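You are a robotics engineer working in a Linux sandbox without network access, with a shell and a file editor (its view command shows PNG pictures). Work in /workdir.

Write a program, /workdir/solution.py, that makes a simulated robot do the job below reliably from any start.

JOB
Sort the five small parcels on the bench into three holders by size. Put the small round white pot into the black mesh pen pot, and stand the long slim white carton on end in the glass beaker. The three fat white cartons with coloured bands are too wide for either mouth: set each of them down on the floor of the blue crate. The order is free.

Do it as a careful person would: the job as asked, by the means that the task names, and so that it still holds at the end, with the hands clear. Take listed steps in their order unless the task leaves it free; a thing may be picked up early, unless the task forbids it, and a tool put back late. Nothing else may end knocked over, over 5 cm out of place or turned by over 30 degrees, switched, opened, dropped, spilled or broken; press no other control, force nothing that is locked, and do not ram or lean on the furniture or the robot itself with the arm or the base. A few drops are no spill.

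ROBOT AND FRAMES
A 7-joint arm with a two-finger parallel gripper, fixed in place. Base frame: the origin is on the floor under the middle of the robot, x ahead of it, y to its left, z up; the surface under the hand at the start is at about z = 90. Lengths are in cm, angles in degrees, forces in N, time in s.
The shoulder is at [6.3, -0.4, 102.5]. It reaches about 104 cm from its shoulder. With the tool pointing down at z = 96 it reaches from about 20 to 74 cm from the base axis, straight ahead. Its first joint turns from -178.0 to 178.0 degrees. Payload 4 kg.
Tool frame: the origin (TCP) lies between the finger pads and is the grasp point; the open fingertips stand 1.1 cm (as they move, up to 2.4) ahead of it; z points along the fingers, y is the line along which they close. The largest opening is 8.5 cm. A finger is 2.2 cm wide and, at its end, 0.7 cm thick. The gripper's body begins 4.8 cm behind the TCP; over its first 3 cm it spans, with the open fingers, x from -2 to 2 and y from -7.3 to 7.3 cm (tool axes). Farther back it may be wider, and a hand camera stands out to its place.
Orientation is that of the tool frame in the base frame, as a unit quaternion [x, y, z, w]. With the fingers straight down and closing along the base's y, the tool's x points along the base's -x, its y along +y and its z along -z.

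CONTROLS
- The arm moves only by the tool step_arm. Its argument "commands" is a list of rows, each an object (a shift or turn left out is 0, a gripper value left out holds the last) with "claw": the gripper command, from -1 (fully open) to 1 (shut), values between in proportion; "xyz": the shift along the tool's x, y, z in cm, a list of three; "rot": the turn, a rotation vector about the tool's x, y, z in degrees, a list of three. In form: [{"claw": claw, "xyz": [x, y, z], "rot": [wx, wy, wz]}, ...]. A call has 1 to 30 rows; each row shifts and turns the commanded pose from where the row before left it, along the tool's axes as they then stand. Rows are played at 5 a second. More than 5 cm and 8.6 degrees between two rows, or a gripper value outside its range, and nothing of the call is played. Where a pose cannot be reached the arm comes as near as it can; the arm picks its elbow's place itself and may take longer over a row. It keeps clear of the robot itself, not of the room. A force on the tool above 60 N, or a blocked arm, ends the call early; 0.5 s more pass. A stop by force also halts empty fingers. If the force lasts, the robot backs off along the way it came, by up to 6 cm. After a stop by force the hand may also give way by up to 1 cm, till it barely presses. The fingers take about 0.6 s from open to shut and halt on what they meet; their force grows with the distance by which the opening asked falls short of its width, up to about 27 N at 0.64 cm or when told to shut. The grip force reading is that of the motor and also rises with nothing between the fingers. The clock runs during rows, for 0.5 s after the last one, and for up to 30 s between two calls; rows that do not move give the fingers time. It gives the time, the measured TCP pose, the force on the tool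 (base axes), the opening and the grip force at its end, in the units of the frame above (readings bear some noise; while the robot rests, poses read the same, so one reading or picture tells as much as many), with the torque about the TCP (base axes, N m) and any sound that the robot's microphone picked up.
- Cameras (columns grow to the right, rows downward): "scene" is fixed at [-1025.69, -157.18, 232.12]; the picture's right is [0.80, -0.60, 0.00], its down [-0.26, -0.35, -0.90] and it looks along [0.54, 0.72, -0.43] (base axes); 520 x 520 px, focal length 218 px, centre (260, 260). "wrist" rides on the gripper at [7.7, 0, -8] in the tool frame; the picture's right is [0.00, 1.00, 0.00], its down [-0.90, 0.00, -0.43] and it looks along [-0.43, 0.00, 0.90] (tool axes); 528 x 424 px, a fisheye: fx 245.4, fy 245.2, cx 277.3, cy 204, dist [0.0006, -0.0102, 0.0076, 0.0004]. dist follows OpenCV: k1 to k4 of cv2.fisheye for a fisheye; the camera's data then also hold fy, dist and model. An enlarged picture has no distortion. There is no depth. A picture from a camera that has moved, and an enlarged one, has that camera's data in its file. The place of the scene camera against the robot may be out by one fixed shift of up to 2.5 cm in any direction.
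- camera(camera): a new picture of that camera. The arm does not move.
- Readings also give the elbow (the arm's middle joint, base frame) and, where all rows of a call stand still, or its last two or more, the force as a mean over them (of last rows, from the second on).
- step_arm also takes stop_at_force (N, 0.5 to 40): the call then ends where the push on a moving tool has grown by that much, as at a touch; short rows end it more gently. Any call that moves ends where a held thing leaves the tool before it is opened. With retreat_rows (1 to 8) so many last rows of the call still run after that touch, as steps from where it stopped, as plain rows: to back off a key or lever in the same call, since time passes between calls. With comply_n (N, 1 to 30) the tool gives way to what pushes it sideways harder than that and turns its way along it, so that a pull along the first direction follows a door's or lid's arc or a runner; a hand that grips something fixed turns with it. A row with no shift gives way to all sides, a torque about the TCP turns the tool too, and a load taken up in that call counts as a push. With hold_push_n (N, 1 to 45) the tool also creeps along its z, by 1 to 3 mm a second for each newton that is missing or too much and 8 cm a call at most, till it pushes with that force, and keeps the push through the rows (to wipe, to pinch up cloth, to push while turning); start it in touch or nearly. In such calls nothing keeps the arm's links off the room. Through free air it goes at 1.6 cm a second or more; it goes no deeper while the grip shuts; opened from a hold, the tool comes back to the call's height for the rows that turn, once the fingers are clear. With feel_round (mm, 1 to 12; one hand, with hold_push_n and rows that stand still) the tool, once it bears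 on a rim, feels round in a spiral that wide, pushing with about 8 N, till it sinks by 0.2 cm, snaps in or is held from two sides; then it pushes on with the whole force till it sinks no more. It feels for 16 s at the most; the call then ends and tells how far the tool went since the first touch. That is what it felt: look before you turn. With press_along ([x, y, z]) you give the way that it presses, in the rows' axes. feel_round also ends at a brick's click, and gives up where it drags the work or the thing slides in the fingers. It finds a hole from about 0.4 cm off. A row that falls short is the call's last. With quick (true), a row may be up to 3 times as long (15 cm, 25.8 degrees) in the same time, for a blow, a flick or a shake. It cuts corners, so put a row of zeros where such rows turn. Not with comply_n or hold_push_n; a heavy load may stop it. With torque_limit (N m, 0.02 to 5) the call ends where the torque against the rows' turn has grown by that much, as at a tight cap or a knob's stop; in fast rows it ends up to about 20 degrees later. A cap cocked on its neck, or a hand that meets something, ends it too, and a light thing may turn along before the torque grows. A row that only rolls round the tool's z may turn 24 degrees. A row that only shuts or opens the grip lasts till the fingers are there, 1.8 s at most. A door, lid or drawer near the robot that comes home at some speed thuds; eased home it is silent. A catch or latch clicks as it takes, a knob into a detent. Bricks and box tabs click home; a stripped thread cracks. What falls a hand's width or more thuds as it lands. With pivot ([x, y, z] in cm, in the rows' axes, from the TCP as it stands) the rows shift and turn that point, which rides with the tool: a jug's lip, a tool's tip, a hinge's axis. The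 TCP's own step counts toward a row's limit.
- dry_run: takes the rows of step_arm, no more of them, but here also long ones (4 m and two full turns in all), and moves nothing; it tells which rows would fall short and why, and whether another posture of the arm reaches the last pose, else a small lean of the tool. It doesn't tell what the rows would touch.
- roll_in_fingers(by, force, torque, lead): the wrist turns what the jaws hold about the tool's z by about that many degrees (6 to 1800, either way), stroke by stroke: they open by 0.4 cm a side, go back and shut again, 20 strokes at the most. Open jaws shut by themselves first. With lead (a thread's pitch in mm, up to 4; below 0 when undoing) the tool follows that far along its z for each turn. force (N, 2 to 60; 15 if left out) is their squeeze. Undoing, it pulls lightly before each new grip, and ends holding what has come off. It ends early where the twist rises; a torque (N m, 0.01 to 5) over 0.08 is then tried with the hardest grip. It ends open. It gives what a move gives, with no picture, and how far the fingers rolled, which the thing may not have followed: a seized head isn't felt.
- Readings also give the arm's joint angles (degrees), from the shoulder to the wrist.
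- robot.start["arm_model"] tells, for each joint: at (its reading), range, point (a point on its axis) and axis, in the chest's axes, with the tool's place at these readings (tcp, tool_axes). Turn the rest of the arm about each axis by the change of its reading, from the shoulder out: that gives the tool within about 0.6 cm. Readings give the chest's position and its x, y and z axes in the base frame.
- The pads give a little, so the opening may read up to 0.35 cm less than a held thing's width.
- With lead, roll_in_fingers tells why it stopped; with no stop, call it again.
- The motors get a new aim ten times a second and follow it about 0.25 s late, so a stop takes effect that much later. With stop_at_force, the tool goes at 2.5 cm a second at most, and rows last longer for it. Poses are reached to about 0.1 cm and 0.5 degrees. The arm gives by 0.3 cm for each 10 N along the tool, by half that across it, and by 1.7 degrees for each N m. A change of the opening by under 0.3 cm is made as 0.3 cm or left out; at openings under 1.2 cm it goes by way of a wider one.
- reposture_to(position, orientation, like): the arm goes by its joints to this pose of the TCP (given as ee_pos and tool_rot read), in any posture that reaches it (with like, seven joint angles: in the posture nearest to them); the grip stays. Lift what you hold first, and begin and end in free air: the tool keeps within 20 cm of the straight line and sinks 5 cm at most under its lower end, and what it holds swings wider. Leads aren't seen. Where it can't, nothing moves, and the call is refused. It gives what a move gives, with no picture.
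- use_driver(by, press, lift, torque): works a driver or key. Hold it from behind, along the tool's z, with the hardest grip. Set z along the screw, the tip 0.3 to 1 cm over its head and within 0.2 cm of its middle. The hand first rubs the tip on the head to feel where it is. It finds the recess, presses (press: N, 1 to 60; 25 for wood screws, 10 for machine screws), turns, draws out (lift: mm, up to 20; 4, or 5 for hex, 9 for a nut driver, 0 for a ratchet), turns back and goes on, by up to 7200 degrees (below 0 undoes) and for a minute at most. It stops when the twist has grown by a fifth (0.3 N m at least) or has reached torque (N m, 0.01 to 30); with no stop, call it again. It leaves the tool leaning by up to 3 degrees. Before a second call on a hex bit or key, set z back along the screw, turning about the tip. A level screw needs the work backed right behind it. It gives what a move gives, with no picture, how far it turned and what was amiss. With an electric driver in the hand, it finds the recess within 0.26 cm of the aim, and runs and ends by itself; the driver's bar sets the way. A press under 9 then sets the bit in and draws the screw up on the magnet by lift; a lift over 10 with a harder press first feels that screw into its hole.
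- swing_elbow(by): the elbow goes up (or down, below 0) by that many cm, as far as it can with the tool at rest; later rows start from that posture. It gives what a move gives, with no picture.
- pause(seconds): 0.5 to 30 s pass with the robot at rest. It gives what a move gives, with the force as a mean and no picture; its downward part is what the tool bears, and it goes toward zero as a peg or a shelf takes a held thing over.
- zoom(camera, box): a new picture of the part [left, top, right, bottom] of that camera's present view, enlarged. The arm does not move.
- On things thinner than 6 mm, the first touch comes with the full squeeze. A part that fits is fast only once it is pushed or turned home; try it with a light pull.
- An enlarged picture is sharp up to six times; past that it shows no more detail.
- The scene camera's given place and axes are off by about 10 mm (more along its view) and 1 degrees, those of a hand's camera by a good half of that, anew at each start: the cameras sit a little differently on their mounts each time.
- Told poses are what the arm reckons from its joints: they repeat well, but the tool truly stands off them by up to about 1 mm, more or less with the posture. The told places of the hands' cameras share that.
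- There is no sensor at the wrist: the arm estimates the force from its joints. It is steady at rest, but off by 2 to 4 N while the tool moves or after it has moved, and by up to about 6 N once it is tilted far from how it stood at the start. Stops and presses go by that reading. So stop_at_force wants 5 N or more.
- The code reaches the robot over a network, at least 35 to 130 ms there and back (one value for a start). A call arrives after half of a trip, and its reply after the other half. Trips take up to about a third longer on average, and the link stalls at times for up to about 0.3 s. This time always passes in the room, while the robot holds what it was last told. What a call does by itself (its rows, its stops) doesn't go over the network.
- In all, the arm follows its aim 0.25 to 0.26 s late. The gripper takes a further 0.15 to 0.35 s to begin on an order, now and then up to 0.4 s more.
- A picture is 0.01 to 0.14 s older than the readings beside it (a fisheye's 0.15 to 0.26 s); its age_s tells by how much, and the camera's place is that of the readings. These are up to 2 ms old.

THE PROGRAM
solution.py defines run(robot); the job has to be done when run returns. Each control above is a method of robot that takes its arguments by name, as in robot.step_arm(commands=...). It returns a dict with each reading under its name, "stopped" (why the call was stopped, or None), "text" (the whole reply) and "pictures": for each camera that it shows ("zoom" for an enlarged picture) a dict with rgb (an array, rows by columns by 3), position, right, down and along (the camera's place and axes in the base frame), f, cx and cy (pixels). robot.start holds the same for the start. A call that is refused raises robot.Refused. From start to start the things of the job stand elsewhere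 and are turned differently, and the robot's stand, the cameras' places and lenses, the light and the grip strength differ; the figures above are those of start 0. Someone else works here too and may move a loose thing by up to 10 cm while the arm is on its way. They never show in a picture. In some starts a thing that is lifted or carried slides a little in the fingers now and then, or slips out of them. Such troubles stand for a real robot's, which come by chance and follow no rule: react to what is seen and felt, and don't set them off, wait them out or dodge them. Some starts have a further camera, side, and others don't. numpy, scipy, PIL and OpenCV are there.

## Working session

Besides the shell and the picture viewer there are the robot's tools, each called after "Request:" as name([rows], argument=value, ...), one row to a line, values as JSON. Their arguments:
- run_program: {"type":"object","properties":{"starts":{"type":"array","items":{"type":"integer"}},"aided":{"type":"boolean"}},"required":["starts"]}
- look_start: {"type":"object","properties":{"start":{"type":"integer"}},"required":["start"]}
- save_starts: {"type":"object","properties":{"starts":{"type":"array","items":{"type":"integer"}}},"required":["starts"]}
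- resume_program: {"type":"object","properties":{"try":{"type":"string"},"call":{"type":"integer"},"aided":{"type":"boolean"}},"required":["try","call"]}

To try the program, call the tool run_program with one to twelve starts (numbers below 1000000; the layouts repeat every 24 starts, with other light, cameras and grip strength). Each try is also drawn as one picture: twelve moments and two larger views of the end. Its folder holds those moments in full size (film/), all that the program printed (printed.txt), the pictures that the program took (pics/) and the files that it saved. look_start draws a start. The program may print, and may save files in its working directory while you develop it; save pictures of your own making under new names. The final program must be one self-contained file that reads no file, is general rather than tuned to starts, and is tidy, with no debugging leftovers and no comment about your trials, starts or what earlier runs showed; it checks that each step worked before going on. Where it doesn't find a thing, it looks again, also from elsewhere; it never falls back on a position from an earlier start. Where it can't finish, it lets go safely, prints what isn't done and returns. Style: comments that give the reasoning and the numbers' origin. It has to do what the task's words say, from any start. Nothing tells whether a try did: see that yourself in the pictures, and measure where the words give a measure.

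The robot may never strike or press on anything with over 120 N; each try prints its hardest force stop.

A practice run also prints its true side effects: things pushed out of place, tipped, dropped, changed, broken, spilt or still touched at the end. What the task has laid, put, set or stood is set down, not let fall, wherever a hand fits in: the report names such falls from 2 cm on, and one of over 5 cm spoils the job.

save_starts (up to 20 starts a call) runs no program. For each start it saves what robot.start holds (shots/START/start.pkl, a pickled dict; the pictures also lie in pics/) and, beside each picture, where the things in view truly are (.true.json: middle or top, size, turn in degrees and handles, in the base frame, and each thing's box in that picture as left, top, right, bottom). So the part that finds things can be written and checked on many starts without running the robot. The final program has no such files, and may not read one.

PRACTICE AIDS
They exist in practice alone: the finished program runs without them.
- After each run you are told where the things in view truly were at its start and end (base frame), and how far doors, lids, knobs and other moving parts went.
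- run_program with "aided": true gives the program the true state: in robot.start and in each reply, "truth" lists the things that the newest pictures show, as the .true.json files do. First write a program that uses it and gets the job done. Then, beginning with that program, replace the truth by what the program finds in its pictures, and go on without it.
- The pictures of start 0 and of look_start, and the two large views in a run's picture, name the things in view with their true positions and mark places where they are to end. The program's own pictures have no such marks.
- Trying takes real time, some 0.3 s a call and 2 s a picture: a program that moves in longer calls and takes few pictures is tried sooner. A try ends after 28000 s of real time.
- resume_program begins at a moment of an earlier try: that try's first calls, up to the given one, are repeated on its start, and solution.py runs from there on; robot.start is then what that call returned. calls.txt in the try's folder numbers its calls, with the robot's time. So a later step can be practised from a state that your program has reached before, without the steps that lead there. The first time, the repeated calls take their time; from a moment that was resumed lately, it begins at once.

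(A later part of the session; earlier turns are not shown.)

```bash
cd /workdir && ls . dev runs && cat dev/a_head.py dev/b_arm.py dev/c_shapes.py
```

```text
.:
dev
pics
runs
shots
solution.py
start0

dev:
a_head.py
b_arm.py
c_shapes.py
cal.pkl
d_see.py
e_plan.py
kin0.py
mont.py
p1.py
p2.py
p3.py
p4.py
p5.py
t_cal.py
t_cal2.py
t_dim.py
t_err.py
t_face.py
t_ov.py
t_plan.py
t_see.py
t_shape.py

runs:
002_start1
004_start0
005_start22
006_start24
006_start25
006_start26
006_start27
006_start28
006_start29
006_start30
006_start31
006_start32
006_start33
006_start34
006_start35
007_start3
008_start23
"""Sort five parcels into a crate, a pen pot and a beaker, by the wrist camera alone.

Lengths are in cm and angles in degrees unless a name says otherwise. A pose is a pair
(R, p) of a rotation matrix and a place in the base frame. The fixed cameras are not used:
they may stand ten metres away, and their places are known too roughly.
"""
import collections
import functools
import itertools

import cv2
import numpy as np
from scipy import ndimage
from scipy.optimize import least_squares
from scipy.spatial.transform import Rotation

BENCH = 90.0                          # height of the bench top
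UP = np.array([0.0, 0.0, 1.0])
WIDEST = 8.5                          # the gripper's largest opening
LENS = np.array([7.7, 0.0, -8.0])     # the wrist camera's place in the tool frame ...
GAZE = np.array([-0.43, 0.0, 0.903])  # ... and the way it looks


# ---------------------------------------------------------------- geometry

def unit(v):
    v = np.asarray(v, float)
    return v / np.maximum(np.linalg.norm(v, axis=-1, keepdims=True), 1e-9)


def turn(vector):
    """Rotation matrix of a rotation vector given in degrees."""
    return cv2.Rodrigues(np.radians(np.asarray(vector, float)))[0]


def turn_of(R):
    """Rotation vector, in degrees, of a rotation matrix."""
    return Rotation.from_matrix(R).as_rotvec(degrees=True)


def heading(angle):
    return np.array([np.cos(np.radians(angle)), np.sin(np.radians(angle)), 0.0])


def bearing(v):
    return np.degrees(np.arctan2(v[1], v[0]))


def compose(a, b):
    return a[0] @ b[0], a[0] @ b[1] + a[1]


def inverse(a):
    return a[0].T, -a[0].T @ a[1]


def carry(pose, points):
    return points @ pose[0].T + pose[1]


def lifted(pose, height):
    return pose[0], pose[1] + height * UP


def aim(lean, azimuth, roll=0.0):
    """Tool axes that lean from straight down toward an azimuth; at roll 0 the camera is on top."""
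    return turn([0, 0, azimuth]) @ turn([0, -lean, 0]) @ np.diag([1.0, -1.0, -1.0]) @ turn([0, 0, roll])


# ---------------------------------------------------------------- the arm

class Linkage:
    """Closed-form kinematics with the elbow straight above the shoulder-wrist line.

    A posture is (j1, j2, j4, j5, j6, j7); the third joint stays at zero. The arm's
    centimetre offsets are left out, which the margins on the joint ranges allow for.
    """

    def __init__(self, start):
        model = start["arm_model"]
        points = np.array(model["point"]) + start["chest position"]
        self.shoulder = np.append(points[0, :2], points[1, 2])
        self.upper = np.linalg.norm(points[3] - points[1])
        self.fore = np.linalg.norm(points[5] - points[3])
        self.hand = np.linalg.norm(np.array(model["tcp"]) - model["point"][5])
        self.low, self.high = np.array(model["range"])[[0, 1, 3, 4, 5, 6]].T + [[6], [-6]]
        # Stay off the stretched elbow and the straight wrist, where small moves need big swings.
        self.low[2], self.low[4] = 16.0, 12.0

    def solve(self, pose):
        """The posture that reaches a pose, joint ranges aside; None if it is out of reach."""
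        R, p = pose
        w = p - self.hand * R[:, 2] - self.shoulder
        a, b = self.upper, self.fore
        bend = (w @ w - a * a - b * b) / (2 * a * b)
        if abs(bend) > 1:
            return None
        j4 = np.arccos(bend)
        j2 = np.arctan2(np.hypot(w[0], w[1]), w[2]) - np.arctan2(b * np.sin(j4), a + b * bend)
        j1, j2, j4 = bearing(w), np.degrees(j2), np.degrees(j4)
        M = aim(180 - j2 - j4, j1).T @ R
        wrist = np.arctan2(M[1, 2], -M[0, 2]), np.arccos(np.clip(M[2, 2], -1, 1)), np.arctan2(M[2, 1], M[2, 0])
        return np.array([j1, j2, j4, *np.degrees(wrist)])

    def posture(self, pose):
        """As solve, but None also where a joint would be too near its end."""
        q = self.solve(pose)
        return q if q is not None and (q >= self.low).all() and (q <= self.high).all() else None

    def elbow(self, q):
        return self.shoulder + self.upper * aim(180 - q[1], q[0])[:, 2]

    def pose(self, q):
        fore = aim(180 - q[1] - q[2], q[0])
        R = fore @ turn([0, 0, -q[3]]) @ turn([0, -q[4], 0]) @ turn([0, 0, -q[5]])
        return R, self.elbow(q) + self.fore * fore[:, 2] + self.hand * R[:, 2]


def between(a, b, share):
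    return a[0] @ turn(share * turn_of(a[0].T @ b[0])), a[1] + share * (b[1] - a[1])


def rows_needed(a, b, shift=4.5, angle=7.5):
    """How many rows, unrounded, lie between two poses (a row may be 5 cm and 8.6 degrees)."""
    return max(np.linalg.norm(b[1] - a[1]) / shift, np.linalg.norm(turn_of(a[0].T @ b[0])) / angle)


class Arm:
    """The robot's controls, in terms of poses in the base frame."""

    def __init__(self, robot):
        self.robot = robot
        self.linkage = Linkage(robot.start)
        self.note(robot.start)

    def note(self, reply):
        self.reply = reply
        self.pose = Rotation.from_quat(reply["tool_rot"]).as_matrix(), np.array(reply["ee_pos"], float)
        self.joints = np.array(reply["joint angles"], float)
        self.width = reply["gripper_width"]

    def rows(self, poses):
        steps = [compose(inverse(a), b) for a, b in zip([self.pose] + poses, poses)]
        return [{"xyz": p.tolist(), "rot": turn_of(R).tolist()} for R, p in steps]

    def follow(self, path, speed=4.5, **options):
        """Run through poses at about speed cm a row; False if something stopped the arm."""
        path = [self.pose] + list(path)
        marks = np.cumsum([0] + [rows_needed(a, b, speed) + 1e-6 for a, b in zip(path, path[1:])])
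        calls = int(marks[-1] / 26) + 1
        for call in range(calls):
            # Each call starts and ends gently, so that a held thing is not jerked.
            length = marks[-1] / calls
            pace = np.array([0.3, 0.7] + [1.0] * int(length) + [0.7, 0.3] if length > 2 else [1.0] * int(length + 1))
            at = np.interp(length * (call + np.cumsum(pace) / pace.sum()), marks, np.arange(len(path)))
            legs = np.minimum(at.astype(int), len(path) - 2)
            poses = [between(path[leg], path[leg + 1], s - leg) for leg, s in zip(legs, at)]
            self.note(self.robot.step_arm(commands=self.rows(poses), **options))
            if self.reply["stopped"] or rows_needed(self.pose, poses[-1]) > 0.4:
                return False
        return True

    def open_to(self, width):
        """Set the opening (0 shuts with full force). The still rows give the fingers time."""
        claw = float(np.clip(1 - 2 * width / WIDEST, -1, 1))
        self.note(self.robot.step_arm(commands=[{"claw": claw}] * 4))

    def rest(self):
        self.note(self.robot.pause(seconds=0.5))


# ---------------------------------------------------------------- shapes

def strip(a, b, step):
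    """Points spread along a line, short of its ends, and the line's direction at each."""
    a, b = np.array(a, float), np.array(b, float)
    count = int(np.clip(np.linalg.norm(b - a) / step, 2, 24))
    share = (np.arange(count) + 0.5) / count
    return a + share[:, None] * (b - a), np.tile(unit(b - a), (count, 1))


def joined(parts):
    return [np.concatenate(column) for column in zip(*parts)]


def block_distance(excess):
    """Signed distance from a block, given how far a point lies beyond each pair of faces."""
    return np.linalg.norm(np.maximum(excess, 0), axis=-1) + np.minimum(excess.max(-1), 0)


class Box:
    """A box round its middle, with a printed band along its top's +y edge or a hollow inside."""
    is_round = False
    see_through = False

    def __init__(self, size, band=0.0, wall=0.0):
        self.half, self.band, self.wall = np.array(size) / 2, band, wall
        x, y, z = self.half
        lines = [((-x, y - band, z), (x, y - band, z))] if band else []
        for a, b in itertools.product((-1, 1), repeat=2):
            lines += [((-x, a * y, b * z), (x, a * y, b * z)), ((a * x, -y, b * z), (a * x, y, b * z)),
                      ((a * x, b * y, -z), (a * x, b * y, z))]
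        for a in (-1, 1) if wall else ():
            lines += [((wall - x, a * (y - wall), z), (x - wall, a * (y - wall), z)),
                      ((a * (x - wall), wall - y, z), (a * (x - wall), y - wall, z))]
        self.lines = joined(strip(a, b, 0.5) for a, b in lines)

    def edges(self, eye):
        return self.lines

    def distance(self, points):
        excess = np.abs(points) - self.half
        distance = block_distance(excess)
        if self.wall:
            hollow = excess + self.wall
            hollow[..., 2] = HOLDER_FLOOR - self.half[2] - points[..., 2]
            distance = np.maximum(distance, -block_distance(hollow))
        return distance


class Round:
    """Cylinders (radius, height) stacked along z, round their middle; with a bore, a cup."""
    is_round = True
    band = 0.0

    def __init__(self, steps, bore=0.0):
        radii, heights = np.array(steps).T
        self.half = np.array([radii.max(), radii.max(), heights.sum() / 2])
        levels = np.cumsum([0, *heights]) - self.half[2]
        self.steps = list(zip(radii, levels, levels[1:]))
        self.bore, self.see_through = bore, bore > 0
        ring = np.array([heading(a) for a in range(0, 360, 10)])
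        self.rings = [(r * ring + z * UP, np.cross(UP, ring)) for r, *ends in self.steps for z in ends]

    def edges(self, eye):
        """The rings, and the lines along which the walls turn away from the eye."""
        walls = []
        for r, low, high in self.steps:
            if np.hypot(eye[0], eye[1]) > 1.5 * r:
                spread = np.degrees(np.arccos(r / np.hypot(eye[0], eye[1])))
                feet = [r * heading(bearing(eye) + side * spread) for side in (-1, 1)]
                walls += [strip(foot + low * UP, foot + high * UP, 0.5) for foot in feet]
        return joined(self.rings + walls)

    def distance(self, points):
        radius, z = np.hypot(points[..., 0], points[..., 1]), points[..., 2]
        distance = np.min([block_distance(np.stack([radius - r, np.maximum(low - z, z - high)], -1))
                           for r, low, high in self.steps], axis=0)
        if self.bore:
            hollow = np.stack([radius - self.bore, HOLDER_FLOOR - self.half[2] - z], -1)
            distance = np.maximum(distance, -block_distance(hollow))
        return distance


# Sizes of the things, measured on calibrated close-ups.
HOLDER_FLOOR = 0.5      # the floors of the crate and the cups lie this far over the bench
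CAP_HEIGHT = 1.65
FAT = Box((8.0, 6.0, 8.5), band=1.0)
SLIM = Box((4.0, 10.0, 4.0), band=1.7)
POT = Round([(2.38, 3.6), (1.75, CAP_HEIGHT)])
PEN_POT = Round([(4.0, 9.8)], bore=3.7)
BEAKER = Round([(4.02, 11.0)], bore=3.75)
CRATE = Box((25.9, 35.9, 6.9), wall=0.7)
INSTRUMENT = Box((35.8, 39.8, 28.6))    # the tall dark instrument behind the crate ...
INSTRUMENT_FEET = 1.2                   # ... and its feet


@functools.lru_cache(maxsize=None)
def skin_of(shape):
    """Points along all edges of a shape."""
    eyes = [100 * heading(a) for a in (0, 45, 90, 135)]
    return np.unique(np.concatenate([shape.edges(eye)[0] for eye in eyes]), axis=0)


class Thing:
    """A shape at a pose. fit and seen tell how well the pictures bore it out (see refine)."""

    def __init__(self, name, shape, pose, fit=0.0, seen=0.0):
        self.name, self.shape, self.pose, self.fit, self.seen = name, shape, pose, fit, seen
        self.place = pose[1]

    def at(self, pose):
        return Thing(self.name, self.shape, pose, self.fit, self.seen)

    def distance(self, points):
        return self.shape.distance((points - self.place) @ self.pose[0])

    def skin(self):
        return carry(self.pose, skin_of(self.shape))

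    @property
    def top(self):
        return self.skin[:, 2].max()

    @property
    def bottom(self):
        return self.skin[:, 2].min()


def fingertip(width):
    """How far the fingertips stand ahead of the TCP: they swing on 5.75 cm links, 1.1 cm when open."""
    return np.sqrt(5.75 ** 2 - (width / 2 - 0.57) ** 2) - 3.3


@functools.lru_cache(maxsize=None)
def hand_balls(width):
    """The hand and wrist as balls (centres in the tool frame, radii), measured on side views."""
    y, tip = width / 2, fingertip(width)
    knuckle, pin = (y + 2.55, tip - 5.1), (y + 0.75, tip - 4.45)
    crank = 6.2 - 0.01 * (8.5 - width) ** 2, -8.7 + 0.27 * (8.5 - width)
    bars = [((0, 0, -14.5), (0, 0, -29), 4.0), ((0, 0, -31), (0, 0, -31), 6.0),     # wrist
            ((0, -2.2, -8.7), (0, 2.2, -8.7), 2.4), ((0, 0, -12), (0, 0, -12), 4.0),  # palm
            ((8.1, 0, -9), (8.1, 0, -9), 2.2), ((4, 0, -11), (7, 0, -9.7), 1.2),     # camera, bracket
            ((6, -3, -15.5), (6, 3, -15.5), 2.3), ((-3.8, 0, -10.8), (-3.8, 0, -12.4), 2.2)]  # other fittings
    for s in (-1, 1):
        bars += [((x, s * (y + 0.35), tip - 0.3), (x, s * (y + 0.35), tip - 3.5), 0.36) for x in (-0.8, 0, 0.8)]
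        for x in (-1, 1):
            bars += [((0.45 * x, s * (y + 1.1), tip - 0.9), (0.45 * x, s * (y + 1.1), tip - 3.9), 0.35),    # rib
                     ((0.3 * x, s * (y + 1.4), tip - 4.3), (0.3 * x, s * (y + 2.3), tip - 4.8), 0.5),       # its foot
                     ((0.9 * x, s * knuckle[0], knuckle[1]), (0.9 * x, s * crank[0], crank[1]), 0.65),      # outer link
                     ((0.9 * x, s * pin[0], pin[1]), (1.4 * x, s * 1.3, -7.75), 0.65)]                      # inner link
    centres = [np.linspace(a, b, int(np.linalg.norm(np.subtract(a, b)) / r * 1.2) + 2) for a, b, r in bars]
    return np.concatenate(centres), np.repeat([bar[2] for bar in bars], [len(c) for c in centres])
```

```bash
cd /workdir && cat dev/d_see.py
```

```text
# ---------------------------------------------------------------- pictures

def sample(image, uv):
    """Bilinear lookup at pixel places of any array shape; zero outside the image."""
    flat = uv.reshape(-1, 2).astype(np.float32)
    rows = np.resize(flat, (len(flat) // 1000 + 1, 1000, 2))     # remap takes no very long sides
    values = cv2.remap(image, rows, None, cv2.INTER_LINEAR).reshape(-1, *image.shape[2:])
    return values[:len(flat)].reshape(uv.shape[:-1] + image.shape[2:])


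def edge_field(rgb, valid):
    """Edge strength and direction as (cos 2a, sin 2a) of the normal, whatever the contrast.

    White lies on white here, so faint edges must count as much as strong ones: the gradient is
    scaled by its own neighbourhood, down to the picture's grain. Soft shadows are filtered out.
    """
    r, g, b = cv2.split(np.log(rgb.astype(np.float32) + 8))
    xx = xy = yy = 0
    for channel in ((r + g + b) / 3, r - g, (r + g) / 2 - b):
        gy, gx = np.gradient(cv2.GaussianBlur(channel, (0, 0), 0.8) - cv2.GaussianBlur(channel, (0, 0), 3))
        xx, xy, yy = xx + gx * gx, xy + gx * gy, yy + gy * gy
    power = xx + yy
    scale = 0.6 * power + 0.4 * cv2.GaussianBlur(power, (0, 0), 2) + 3 * np.median(power[valid]) + 1e-6
    return np.dstack([xx - yy, 2 * xy]) * (valid / scale)[..., None].astype(np.float32)


class View:
    """A wrist picture, the camera's pose, and the part that the hand and its load leave free."""

    def __init__(self, picture, tool, width, mount=np.zeros(6), load=None):
        self.rgb, self.tool = picture["rgb"], tool
        self.focus = np.array([picture["f"], picture["fy"]])
        self.centre = np.array([picture["cx"], picture["cy"]]) - 0.5    # pixel centres are whole numbers here
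        self.dist = np.append(1, picture["dist"])
        axes = np.column_stack([picture["right"], picture["down"], picture["along"]])
        self.told = compose(inverse(tool), (Rotation.from_matrix(axes).as_matrix(), np.array(picture["position"])))
        self.width, self.load = width, load
        self.remount(mount)

    def remount(self, mount):
        """Correct the told camera pose by a turn and a shift in the tool frame."""
        self.R, self.eye = compose(self.tool, (turn(mount[:3]) @ self.told[0], self.told[1] + mount[3:]))
        self.__dict__.pop("free", None)

    def project(self, points):
        c = (points - self.eye) @ self.R
        radius = np.maximum(np.hypot(c[..., 0], c[..., 1]), 1e-9)
        angle = np.arctan2(radius, c[..., 2])
        stretch = np.polyval(self.dist[::-1], np.minimum(angle, 1.3) ** 2)
        return c[..., :2] * (angle * stretch / radius)[..., None] * self.focus + self.centre

    def rays(self, uv):
        m = (uv - self.centre) / self.focus
        angle = radius = np.maximum(np.hypot(*m.T), 1e-9)
        for _ in range(4):
            angle = radius / np.polyval(self.dist[::-1], angle ** 2)
        return np.column_stack([m * (np.sin(angle) / radius)[:, None], np.cos(angle)]) @ self.R.T

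    def free(self):
        mask = np.zeros(self.rgb.shape[:2], np.uint8)
        # The fisheye's image circle ends about 63 degrees off its axis.
        cv2.circle(mask, self.centre.astype(int).tolist(), int(1.05 * self.focus[0]), 1, -1)
        mask[:3] = mask[-3:] = mask[:, :3] = mask[:, -3:] = 0
        centres, radii = hand_balls(round(self.width, 1))
        ahead = (centres[:, 2] > -9) & (centres[:, 0] < 3)
        centres, radii = carry(self.tool, centres[ahead]), radii[ahead]
        sizes = self.focus[0] * radii / np.linalg.norm(centres - self.eye, axis=1)
        for uv, size in zip(self.project(centres), sizes):
            cv2.circle(mask, uv.round().astype(int).tolist(), int(size + 6), 0, -1)
        if self.load:
            hull = cv2.convexHull(self.project(self.load.skin).astype(np.int32))
            cv2.fillPoly(mask, [hull], 0)
            cv2.polylines(mask, [hull], True, 0, 14)
        return mask.astype(np.float32)

    def edges(self):
        return edge_field(self.rgb, self.free > 0)

    def shows(self, points, others=()):
        """Which points lie in the free part of the picture and behind no other thing."""
        seen = sample(self.free, self.project(points)) > 0.9
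        sight = points + unit(self.eye - points) * np.arange(1.0, 25, 1.5)[:, None, None]
        for other in others:
            if not other.shape.see_through:
                seen &= other.distance(sight).min(0) > 0
        return seen

    def colours(self, points):
        return sample(self.rgb, self.project(points)).astype(float) + 1

    def white(self):
        """The bench's colour: the bench fills most of each view and is the brightest large thing in it."""
        pixels = self.rgb[self.free > 0][::7]
        order = np.argsort(pixels.sum(1))
        return pixels[order[int(0.7 * len(order)):int(0.9 * len(order))]].mean(0) + 1


def calibrate(views):
    """The camera's error on its mount (turn, shift), and how many matched features bear it out.

    Each feature that two pictures share gives two rays, and these only meet if the mount is right.
    """
    sift = cv2.SIFT_create(contrastThreshold=0.015, enable_precise_upscale=True)
    found = []
    for view in views:
        mask = cv2.erode(view.free.astype(np.uint8), np.ones((21, 21), np.uint8))
        points, codes = sift.detectAndCompute(cv2.cvtColor(view.rgb, cv2.COLOR_RGB2GRAY), mask)
        small = [i for i, point in enumerate(points) if point.size < 9]
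        if len(small) > 2:
            uv = np.array([points[i].pt for i in small])
            rays = view.rays(uv)
            spots = view.eye + rays * ((BENCH + 5 - view.eye[2]) / np.minimum(rays[:, 2], -0.1))[:, None]
            found.append((view, uv, np.sqrt(codes[small] / codes[small].sum(1, keepdims=True)), spots))
    pairs = []
    for (a, uv_a, codes_a, spots_a), (b, uv_b, codes_b, spots_b) in itertools.combinations(found, 2):
        if np.linalg.norm(a.eye - b.eye) > 5:
            # Only features whose rays come near each other at the parcels' height may match.
            unlike = 2 - 2 * codes_a @ codes_b.T + (np.linalg.norm(spots_a[:, None] - spots_b, axis=2) > 10)
            best, ranked = unlike.argmin(1), np.sort(unlike, 1)
            sure = (ranked[:, 0] < np.minimum(0.6 * ranked[:, 1], 0.2)) & (unlike.argmin(0)[best] == np.arange(len(best)))
            pairs.append((a, b, uv_a[sure], uv_b[best[sure]]))

    def misses(mount):
        """By how many pixels the rays miss each other; the last six terms keep the error small."""
        for view in views:
            view.remount(mount)
        terms = []
        for a, b, uv_a, uv_b in pairs:
            base, ray_a, ray_b = unit(b.eye - a.eye), a.rays(uv_a), b.rays(uv_b)
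            n_a, n_b = np.cross(base, ray_a), np.cross(base, ray_b)
            terms.append(a.focus[0] * (n_a * ray_b).sum(1) / np.sqrt((n_a ** 2 + n_b ** 2).sum(1)))
        return np.concatenate(terms + [0.3 * mount])

    mount = np.zeros(6)
    for tolerance in (4, 1.5, 0.5):
        mount = least_squares(misses, mount, loss="cauchy", f_scale=tolerance).x
    return mount, int((np.abs(misses(mount)[:-6]) < 1).sum())


# ---------------------------------------------------------------- finding things

LEAST_FIT = {"carton": 0.45, "pot": 0.33, "beaker": 0.3, "crate": 0.4, "instrument": 0.3}


def visible_edges(thing, view, others=()):
    """Points on the thing's edges that a view shows, their directions, and the share of all that face it."""
    eye = carry(inverse(thing.pose), view.eye)
    points, along = thing.shape.edges(eye)
    if not thing.shape.see_through:
        sight = points + unit(eye - points) * np.array([0.4, 1, 2, 4])[:, None, None]
        facing = thing.shape.distance(sight).min(0) > -0.01
        points, along = points[facing], along[facing]
    points, along = carry(thing.pose, points), along @ thing.pose[0].T
    # An edge that runs toward the eye is short in the picture and counts for less.
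    weights = np.linalg.norm(np.cross(along, unit(points - view.eye)), axis=1)
    seen = view.shows(points, others)
    return points[seen], along[seen], weights[seen] / weights.sum()


def refine(thing, views, others=(), reach=0.6, swing=6.0, axis=UP):
    """Slide the thing across an axis, and turn it about it, till its edges lie on the pictures' edges.

    Returns the thing at the best pose within reach and swing. Its fit is the mean edge strength
    (near 1 on crisp edges, near 0 on none), and seen is how many whole views' worth showed it.
    """
    across = unit(np.cross(axis, np.eye(3)[np.argmin(np.abs(axis))]))
    plane = np.array([across, np.cross(axis, across)])
    if thing.shape.is_round and abs(thing.pose[0][:, 2] @ axis) > 0.99:
        swing = 0.0
    shift_step, turn_step = 0.15, min(2.0, 8 / thing.shape.half.max())
    shifts, turns = int(reach / shift_step), int(swing / turn_step)
    fit = seen = 0.0
    for _ in range(5):
        offsets = shift_step * np.array(list(itertools.product(range(-shifts, shifts + 1), repeat=2))) @ plane
        rotations = np.array([turn(axis * turn_step * k) for k in range(-turns, turns + 1)])
        scores, seen = np.zeros((len(rotations), len(offsets))), 0.0
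        for view in views:
            points, along, weights = visible_edges(thing, view, others)
            if weights.sum() > 0.25:
                for k, R in enumerate(rotations):
                    turned = (points - thing.place) @ R.T + thing.place
                    d = unit(view.project(turned + 0.1 * along @ R.T) - view.project(turned))
                    normal = np.column_stack([d[:, 1] ** 2 - d[:, 0] ** 2, -2 * d[:, 0] * d[:, 1]])
                    field = sample(view.edges, view.project(turned + offsets[:, None]))
                    scores[k] += np.einsum("opc,pc->o", field, normal * weights[:, None])
                seen += weights.sum()
        if not seen:
            break
        k, o = np.unravel_index(scores.argmax(), scores.shape)
        thing, fit = thing.at((rotations[k] @ thing.pose[0], thing.place + offsets[o])), scores[k, o] / seen
        shift_step, turn_step, shifts, turns = shift_step * 0.6, turn_step * 0.6, 1, min(turns, 1)
    return Thing(thing.name, thing.shape, thing.pose, fit if seen else 0.0, seen)


class Plan:
    """A level grid over part of the bench, onto which pictures are laid at a chosen height."""

    def __init__(self, low, high, step):
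        self.step = step
        x, y = np.meshgrid(np.arange(low[0], high[0], step), np.arange(low[1], high[1], step))
        self.points = np.dstack([x, y, 0 * x])

    def laid(self, views, height):
        """Each view's colours on the grid, and where it shows the grid steeply enough to trust."""
        points = self.points + height * UP
        for view in views:
            uv = view.project(points)
            valid = (sample(view.free, uv) > 0.9) & (unit(view.eye - points)[..., 2] > 0.55)
            if valid.sum() > 100:
                yield view, sample(view.rgb, uv), valid

    def peaks(self, scores, apart, count):
        """Grid indices of the highest scores that lie some way apart."""
        top = (scores == ndimage.maximum_filter(scores, int(apart / self.step) | 1)) & (scores > 0)
        return sorted(zip(*np.nonzero(top)), key=lambda index: -scores[index])[:count]


def candidates(thing, views, low, high, count):
    """Likely poses of a thing that rests as given, by its outline seen from above.

    Laid on the level of that outline, all pictures show it at one place, while edges at
    other heights fall apart.
    """
    plan = Plan(low, high, 0.2)
    R, centre = thing.pose
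    points, along = thing.shape.edges(R.T @ UP * 500)
    points, along = points @ R.T, along @ R.T
    level = 0.0 if thing.shape.is_round and abs(R[2, 2]) < 0.5 else points[:, 2].max()
    outline = (np.abs(points[:, 2] - level) < 0.8) & (np.abs(along[:, 2]) < 0.1)
    points, along = points[outline], along[outline]
    field, cover = np.zeros(plan.points.shape[:2] + (2,), np.float32), 0.0
    for _, rgb, valid in plan.laid(views, centre[2] + level):
        field += edge_field(rgb, valid)
        cover = cover + valid
    field /= np.float32(np.maximum(cover, 1) + 0.5)[..., None]
    upright = thing.shape.is_round and level > 0
    yaws = [0] if upright else range(0, 360 if thing.shape.band or thing.shape.is_round else 180, 5)
    size, scores = int(np.abs(points).max() * 1.5 / plan.step) + 2, []
    for yaw in yaws:
        uv = (points @ turn(yaw * UP).T)[:, :2] / plan.step + size
        angle = 2 * (np.arctan2(along[:, 1], along[:, 0]) + np.radians(yaw))
        kernel = np.zeros((2 * size + 1, 2 * size + 1, 2), np.float32)
        np.add.at(kernel, tuple(uv.round().astype(int).T[::-1]), -np.column_stack([np.cos(angle), np.sin(angle)]))
        scores.append(sum(cv2.filter2D(field[..., c], -1, kernel[..., c], borderType=cv2.BORDER_CONSTANT) for c in (0, 1)))
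    scores = np.array(scores)
    return [thing.at((turn(yaws[scores[(slice(None), *index)].argmax()] * UP) @ R, plan.points[index] + centre[2] * UP))
            for index in plan.peaks(scores.max(0), 2.0, count)]


def find_large(thing, views, level, matches, sides):
    """Place the crate or the instrument by its colour at a level, then by its edges.

    matches(colours) tells the thing's colour; sides are those on which bare surroundings can be seen.
    """
    plan = Plan((0, -20), (125, 95), 0.5)
    hits = cover = 0
    for view, rgb, valid in plan.laid(views, level):
        hits, cover = hits + (matches(rgb / view.white) & valid), cover + valid
    vote = np.where(hits > 0.8 * cover, 1, np.where(cover > 0, -1, 0)).astype(np.float32)
    span = np.arange(-32, 32.1, plan.step)
    best = None
    for yaw in range(-20, 21, 2):
        local = np.dstack(np.meshgrid(span, span)) @ turn(yaw * UP)[:2, :2]
        excess = np.abs(local) - thing.shape.half[:2]
        beyond = np.any([(local @ side > thing.shape.half[:2] @ np.abs(side)) for side in sides], axis=0)
        kernel = np.where(excess.max(2) < 0, 1.0, -1.0 * (beyond & (excess.max(2) < 4))).astype(np.float32)
        scores = cv2.filter2D(vote, -1, kernel, borderType=cv2.BORDER_CONSTANT) / np.abs(kernel).sum()
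        index = np.unravel_index(scores.argmax(), scores.shape)
        if best is None or scores[index] > best[0]:
            best = scores[index], (turn(yaw * UP), plan.points[index] + thing.place[2] * UP)
    return refine(thing.at(best[1]), views, reach=1.5, swing=2.5)


def resting(name, shape, tilt=(0, 0, 0), floor=BENCH):
    """A thing on a floor, tipped by a rotation vector, at no particular place."""
    R = turn(tilt)
    return Thing(name, shape, (R, (floor + np.abs(R[2]) @ shape.half) * UP))


def find_crate(views):
    def blue(c):
        return (c[..., 2] > 1.7 * c[..., 0]) & (c[..., 2] > 0.15)
    return find_large(resting("crate", CRATE), views, BENCH + 7, blue, [(1, 0), (-1, 0), (0, 1), (0, -1)])


def find_instrument(views):
    def dark(c):
        return (c.max(2) < 0.45) & (c[..., 2] < 1.7 * c[..., 0])
    # Just over the crate's rim; the instrument hides the bench behind it and to its left.
    instrument = resting("instrument", INSTRUMENT, floor=BENCH + INSTRUMENT_FEET)
    return find_large(instrument, views, BENCH + 7.5, dark, [(-1, 0), (0, -1)])


def shade(thing, views):
    """How bright the thing's middle is, as a share of the bench's brightness."""
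    spots = thing.place + np.array([r * heading(a) for r in (0.7, 1.4) for a in range(0, 360, 30)])
    spots[:, 2] = thing.bottom + HOLDER_FLOOR if thing.shape.see_through else thing.top
    shares = np.concatenate([(view.colours(spots) / view.white).mean(1)[view.shows(spots)] for view in views])
    return np.percentile(shares, 75) if len(shares) else None


def believable(thing, views, others):
    """Whether the edges fit well enough, the shade is right, and the place is free."""
    if thing.fit < LEAST_FIT[thing.name.split()[-1]] or any(overlap(thing, other) for other in others):
        return False
    brightness = shade(thing, views)
    return brightness is None or (brightness < 0.45) == (thing.shape is PEN_POT)


def overlap(a, b):
    if a.shape.see_through and b.shape.see_through:
        return np.linalg.norm((a.place - b.place)[:2]) < 7
    return min(a.distance(np.vstack([b.skin, b.place])).min(), b.distance(np.vstack([a.skin, a.place])).min()) < -0.6


def search(kinds, views, others, low, high):
    """Believable poses between two corners, best first, for a thing that rests in one of some ways."""
    found = []
    for kind in kinds:
        likely = [c for c in candidates(kind, views, low, high, 10) if not any(overlap(c, other) for other in others)]
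        found += [refine(c, views, others, reach=0.3, swing=4) for c in likely[:6]]
    return sorted((c for c in found if believable(c, views, others)), key=lambda c: -c.fit)
```

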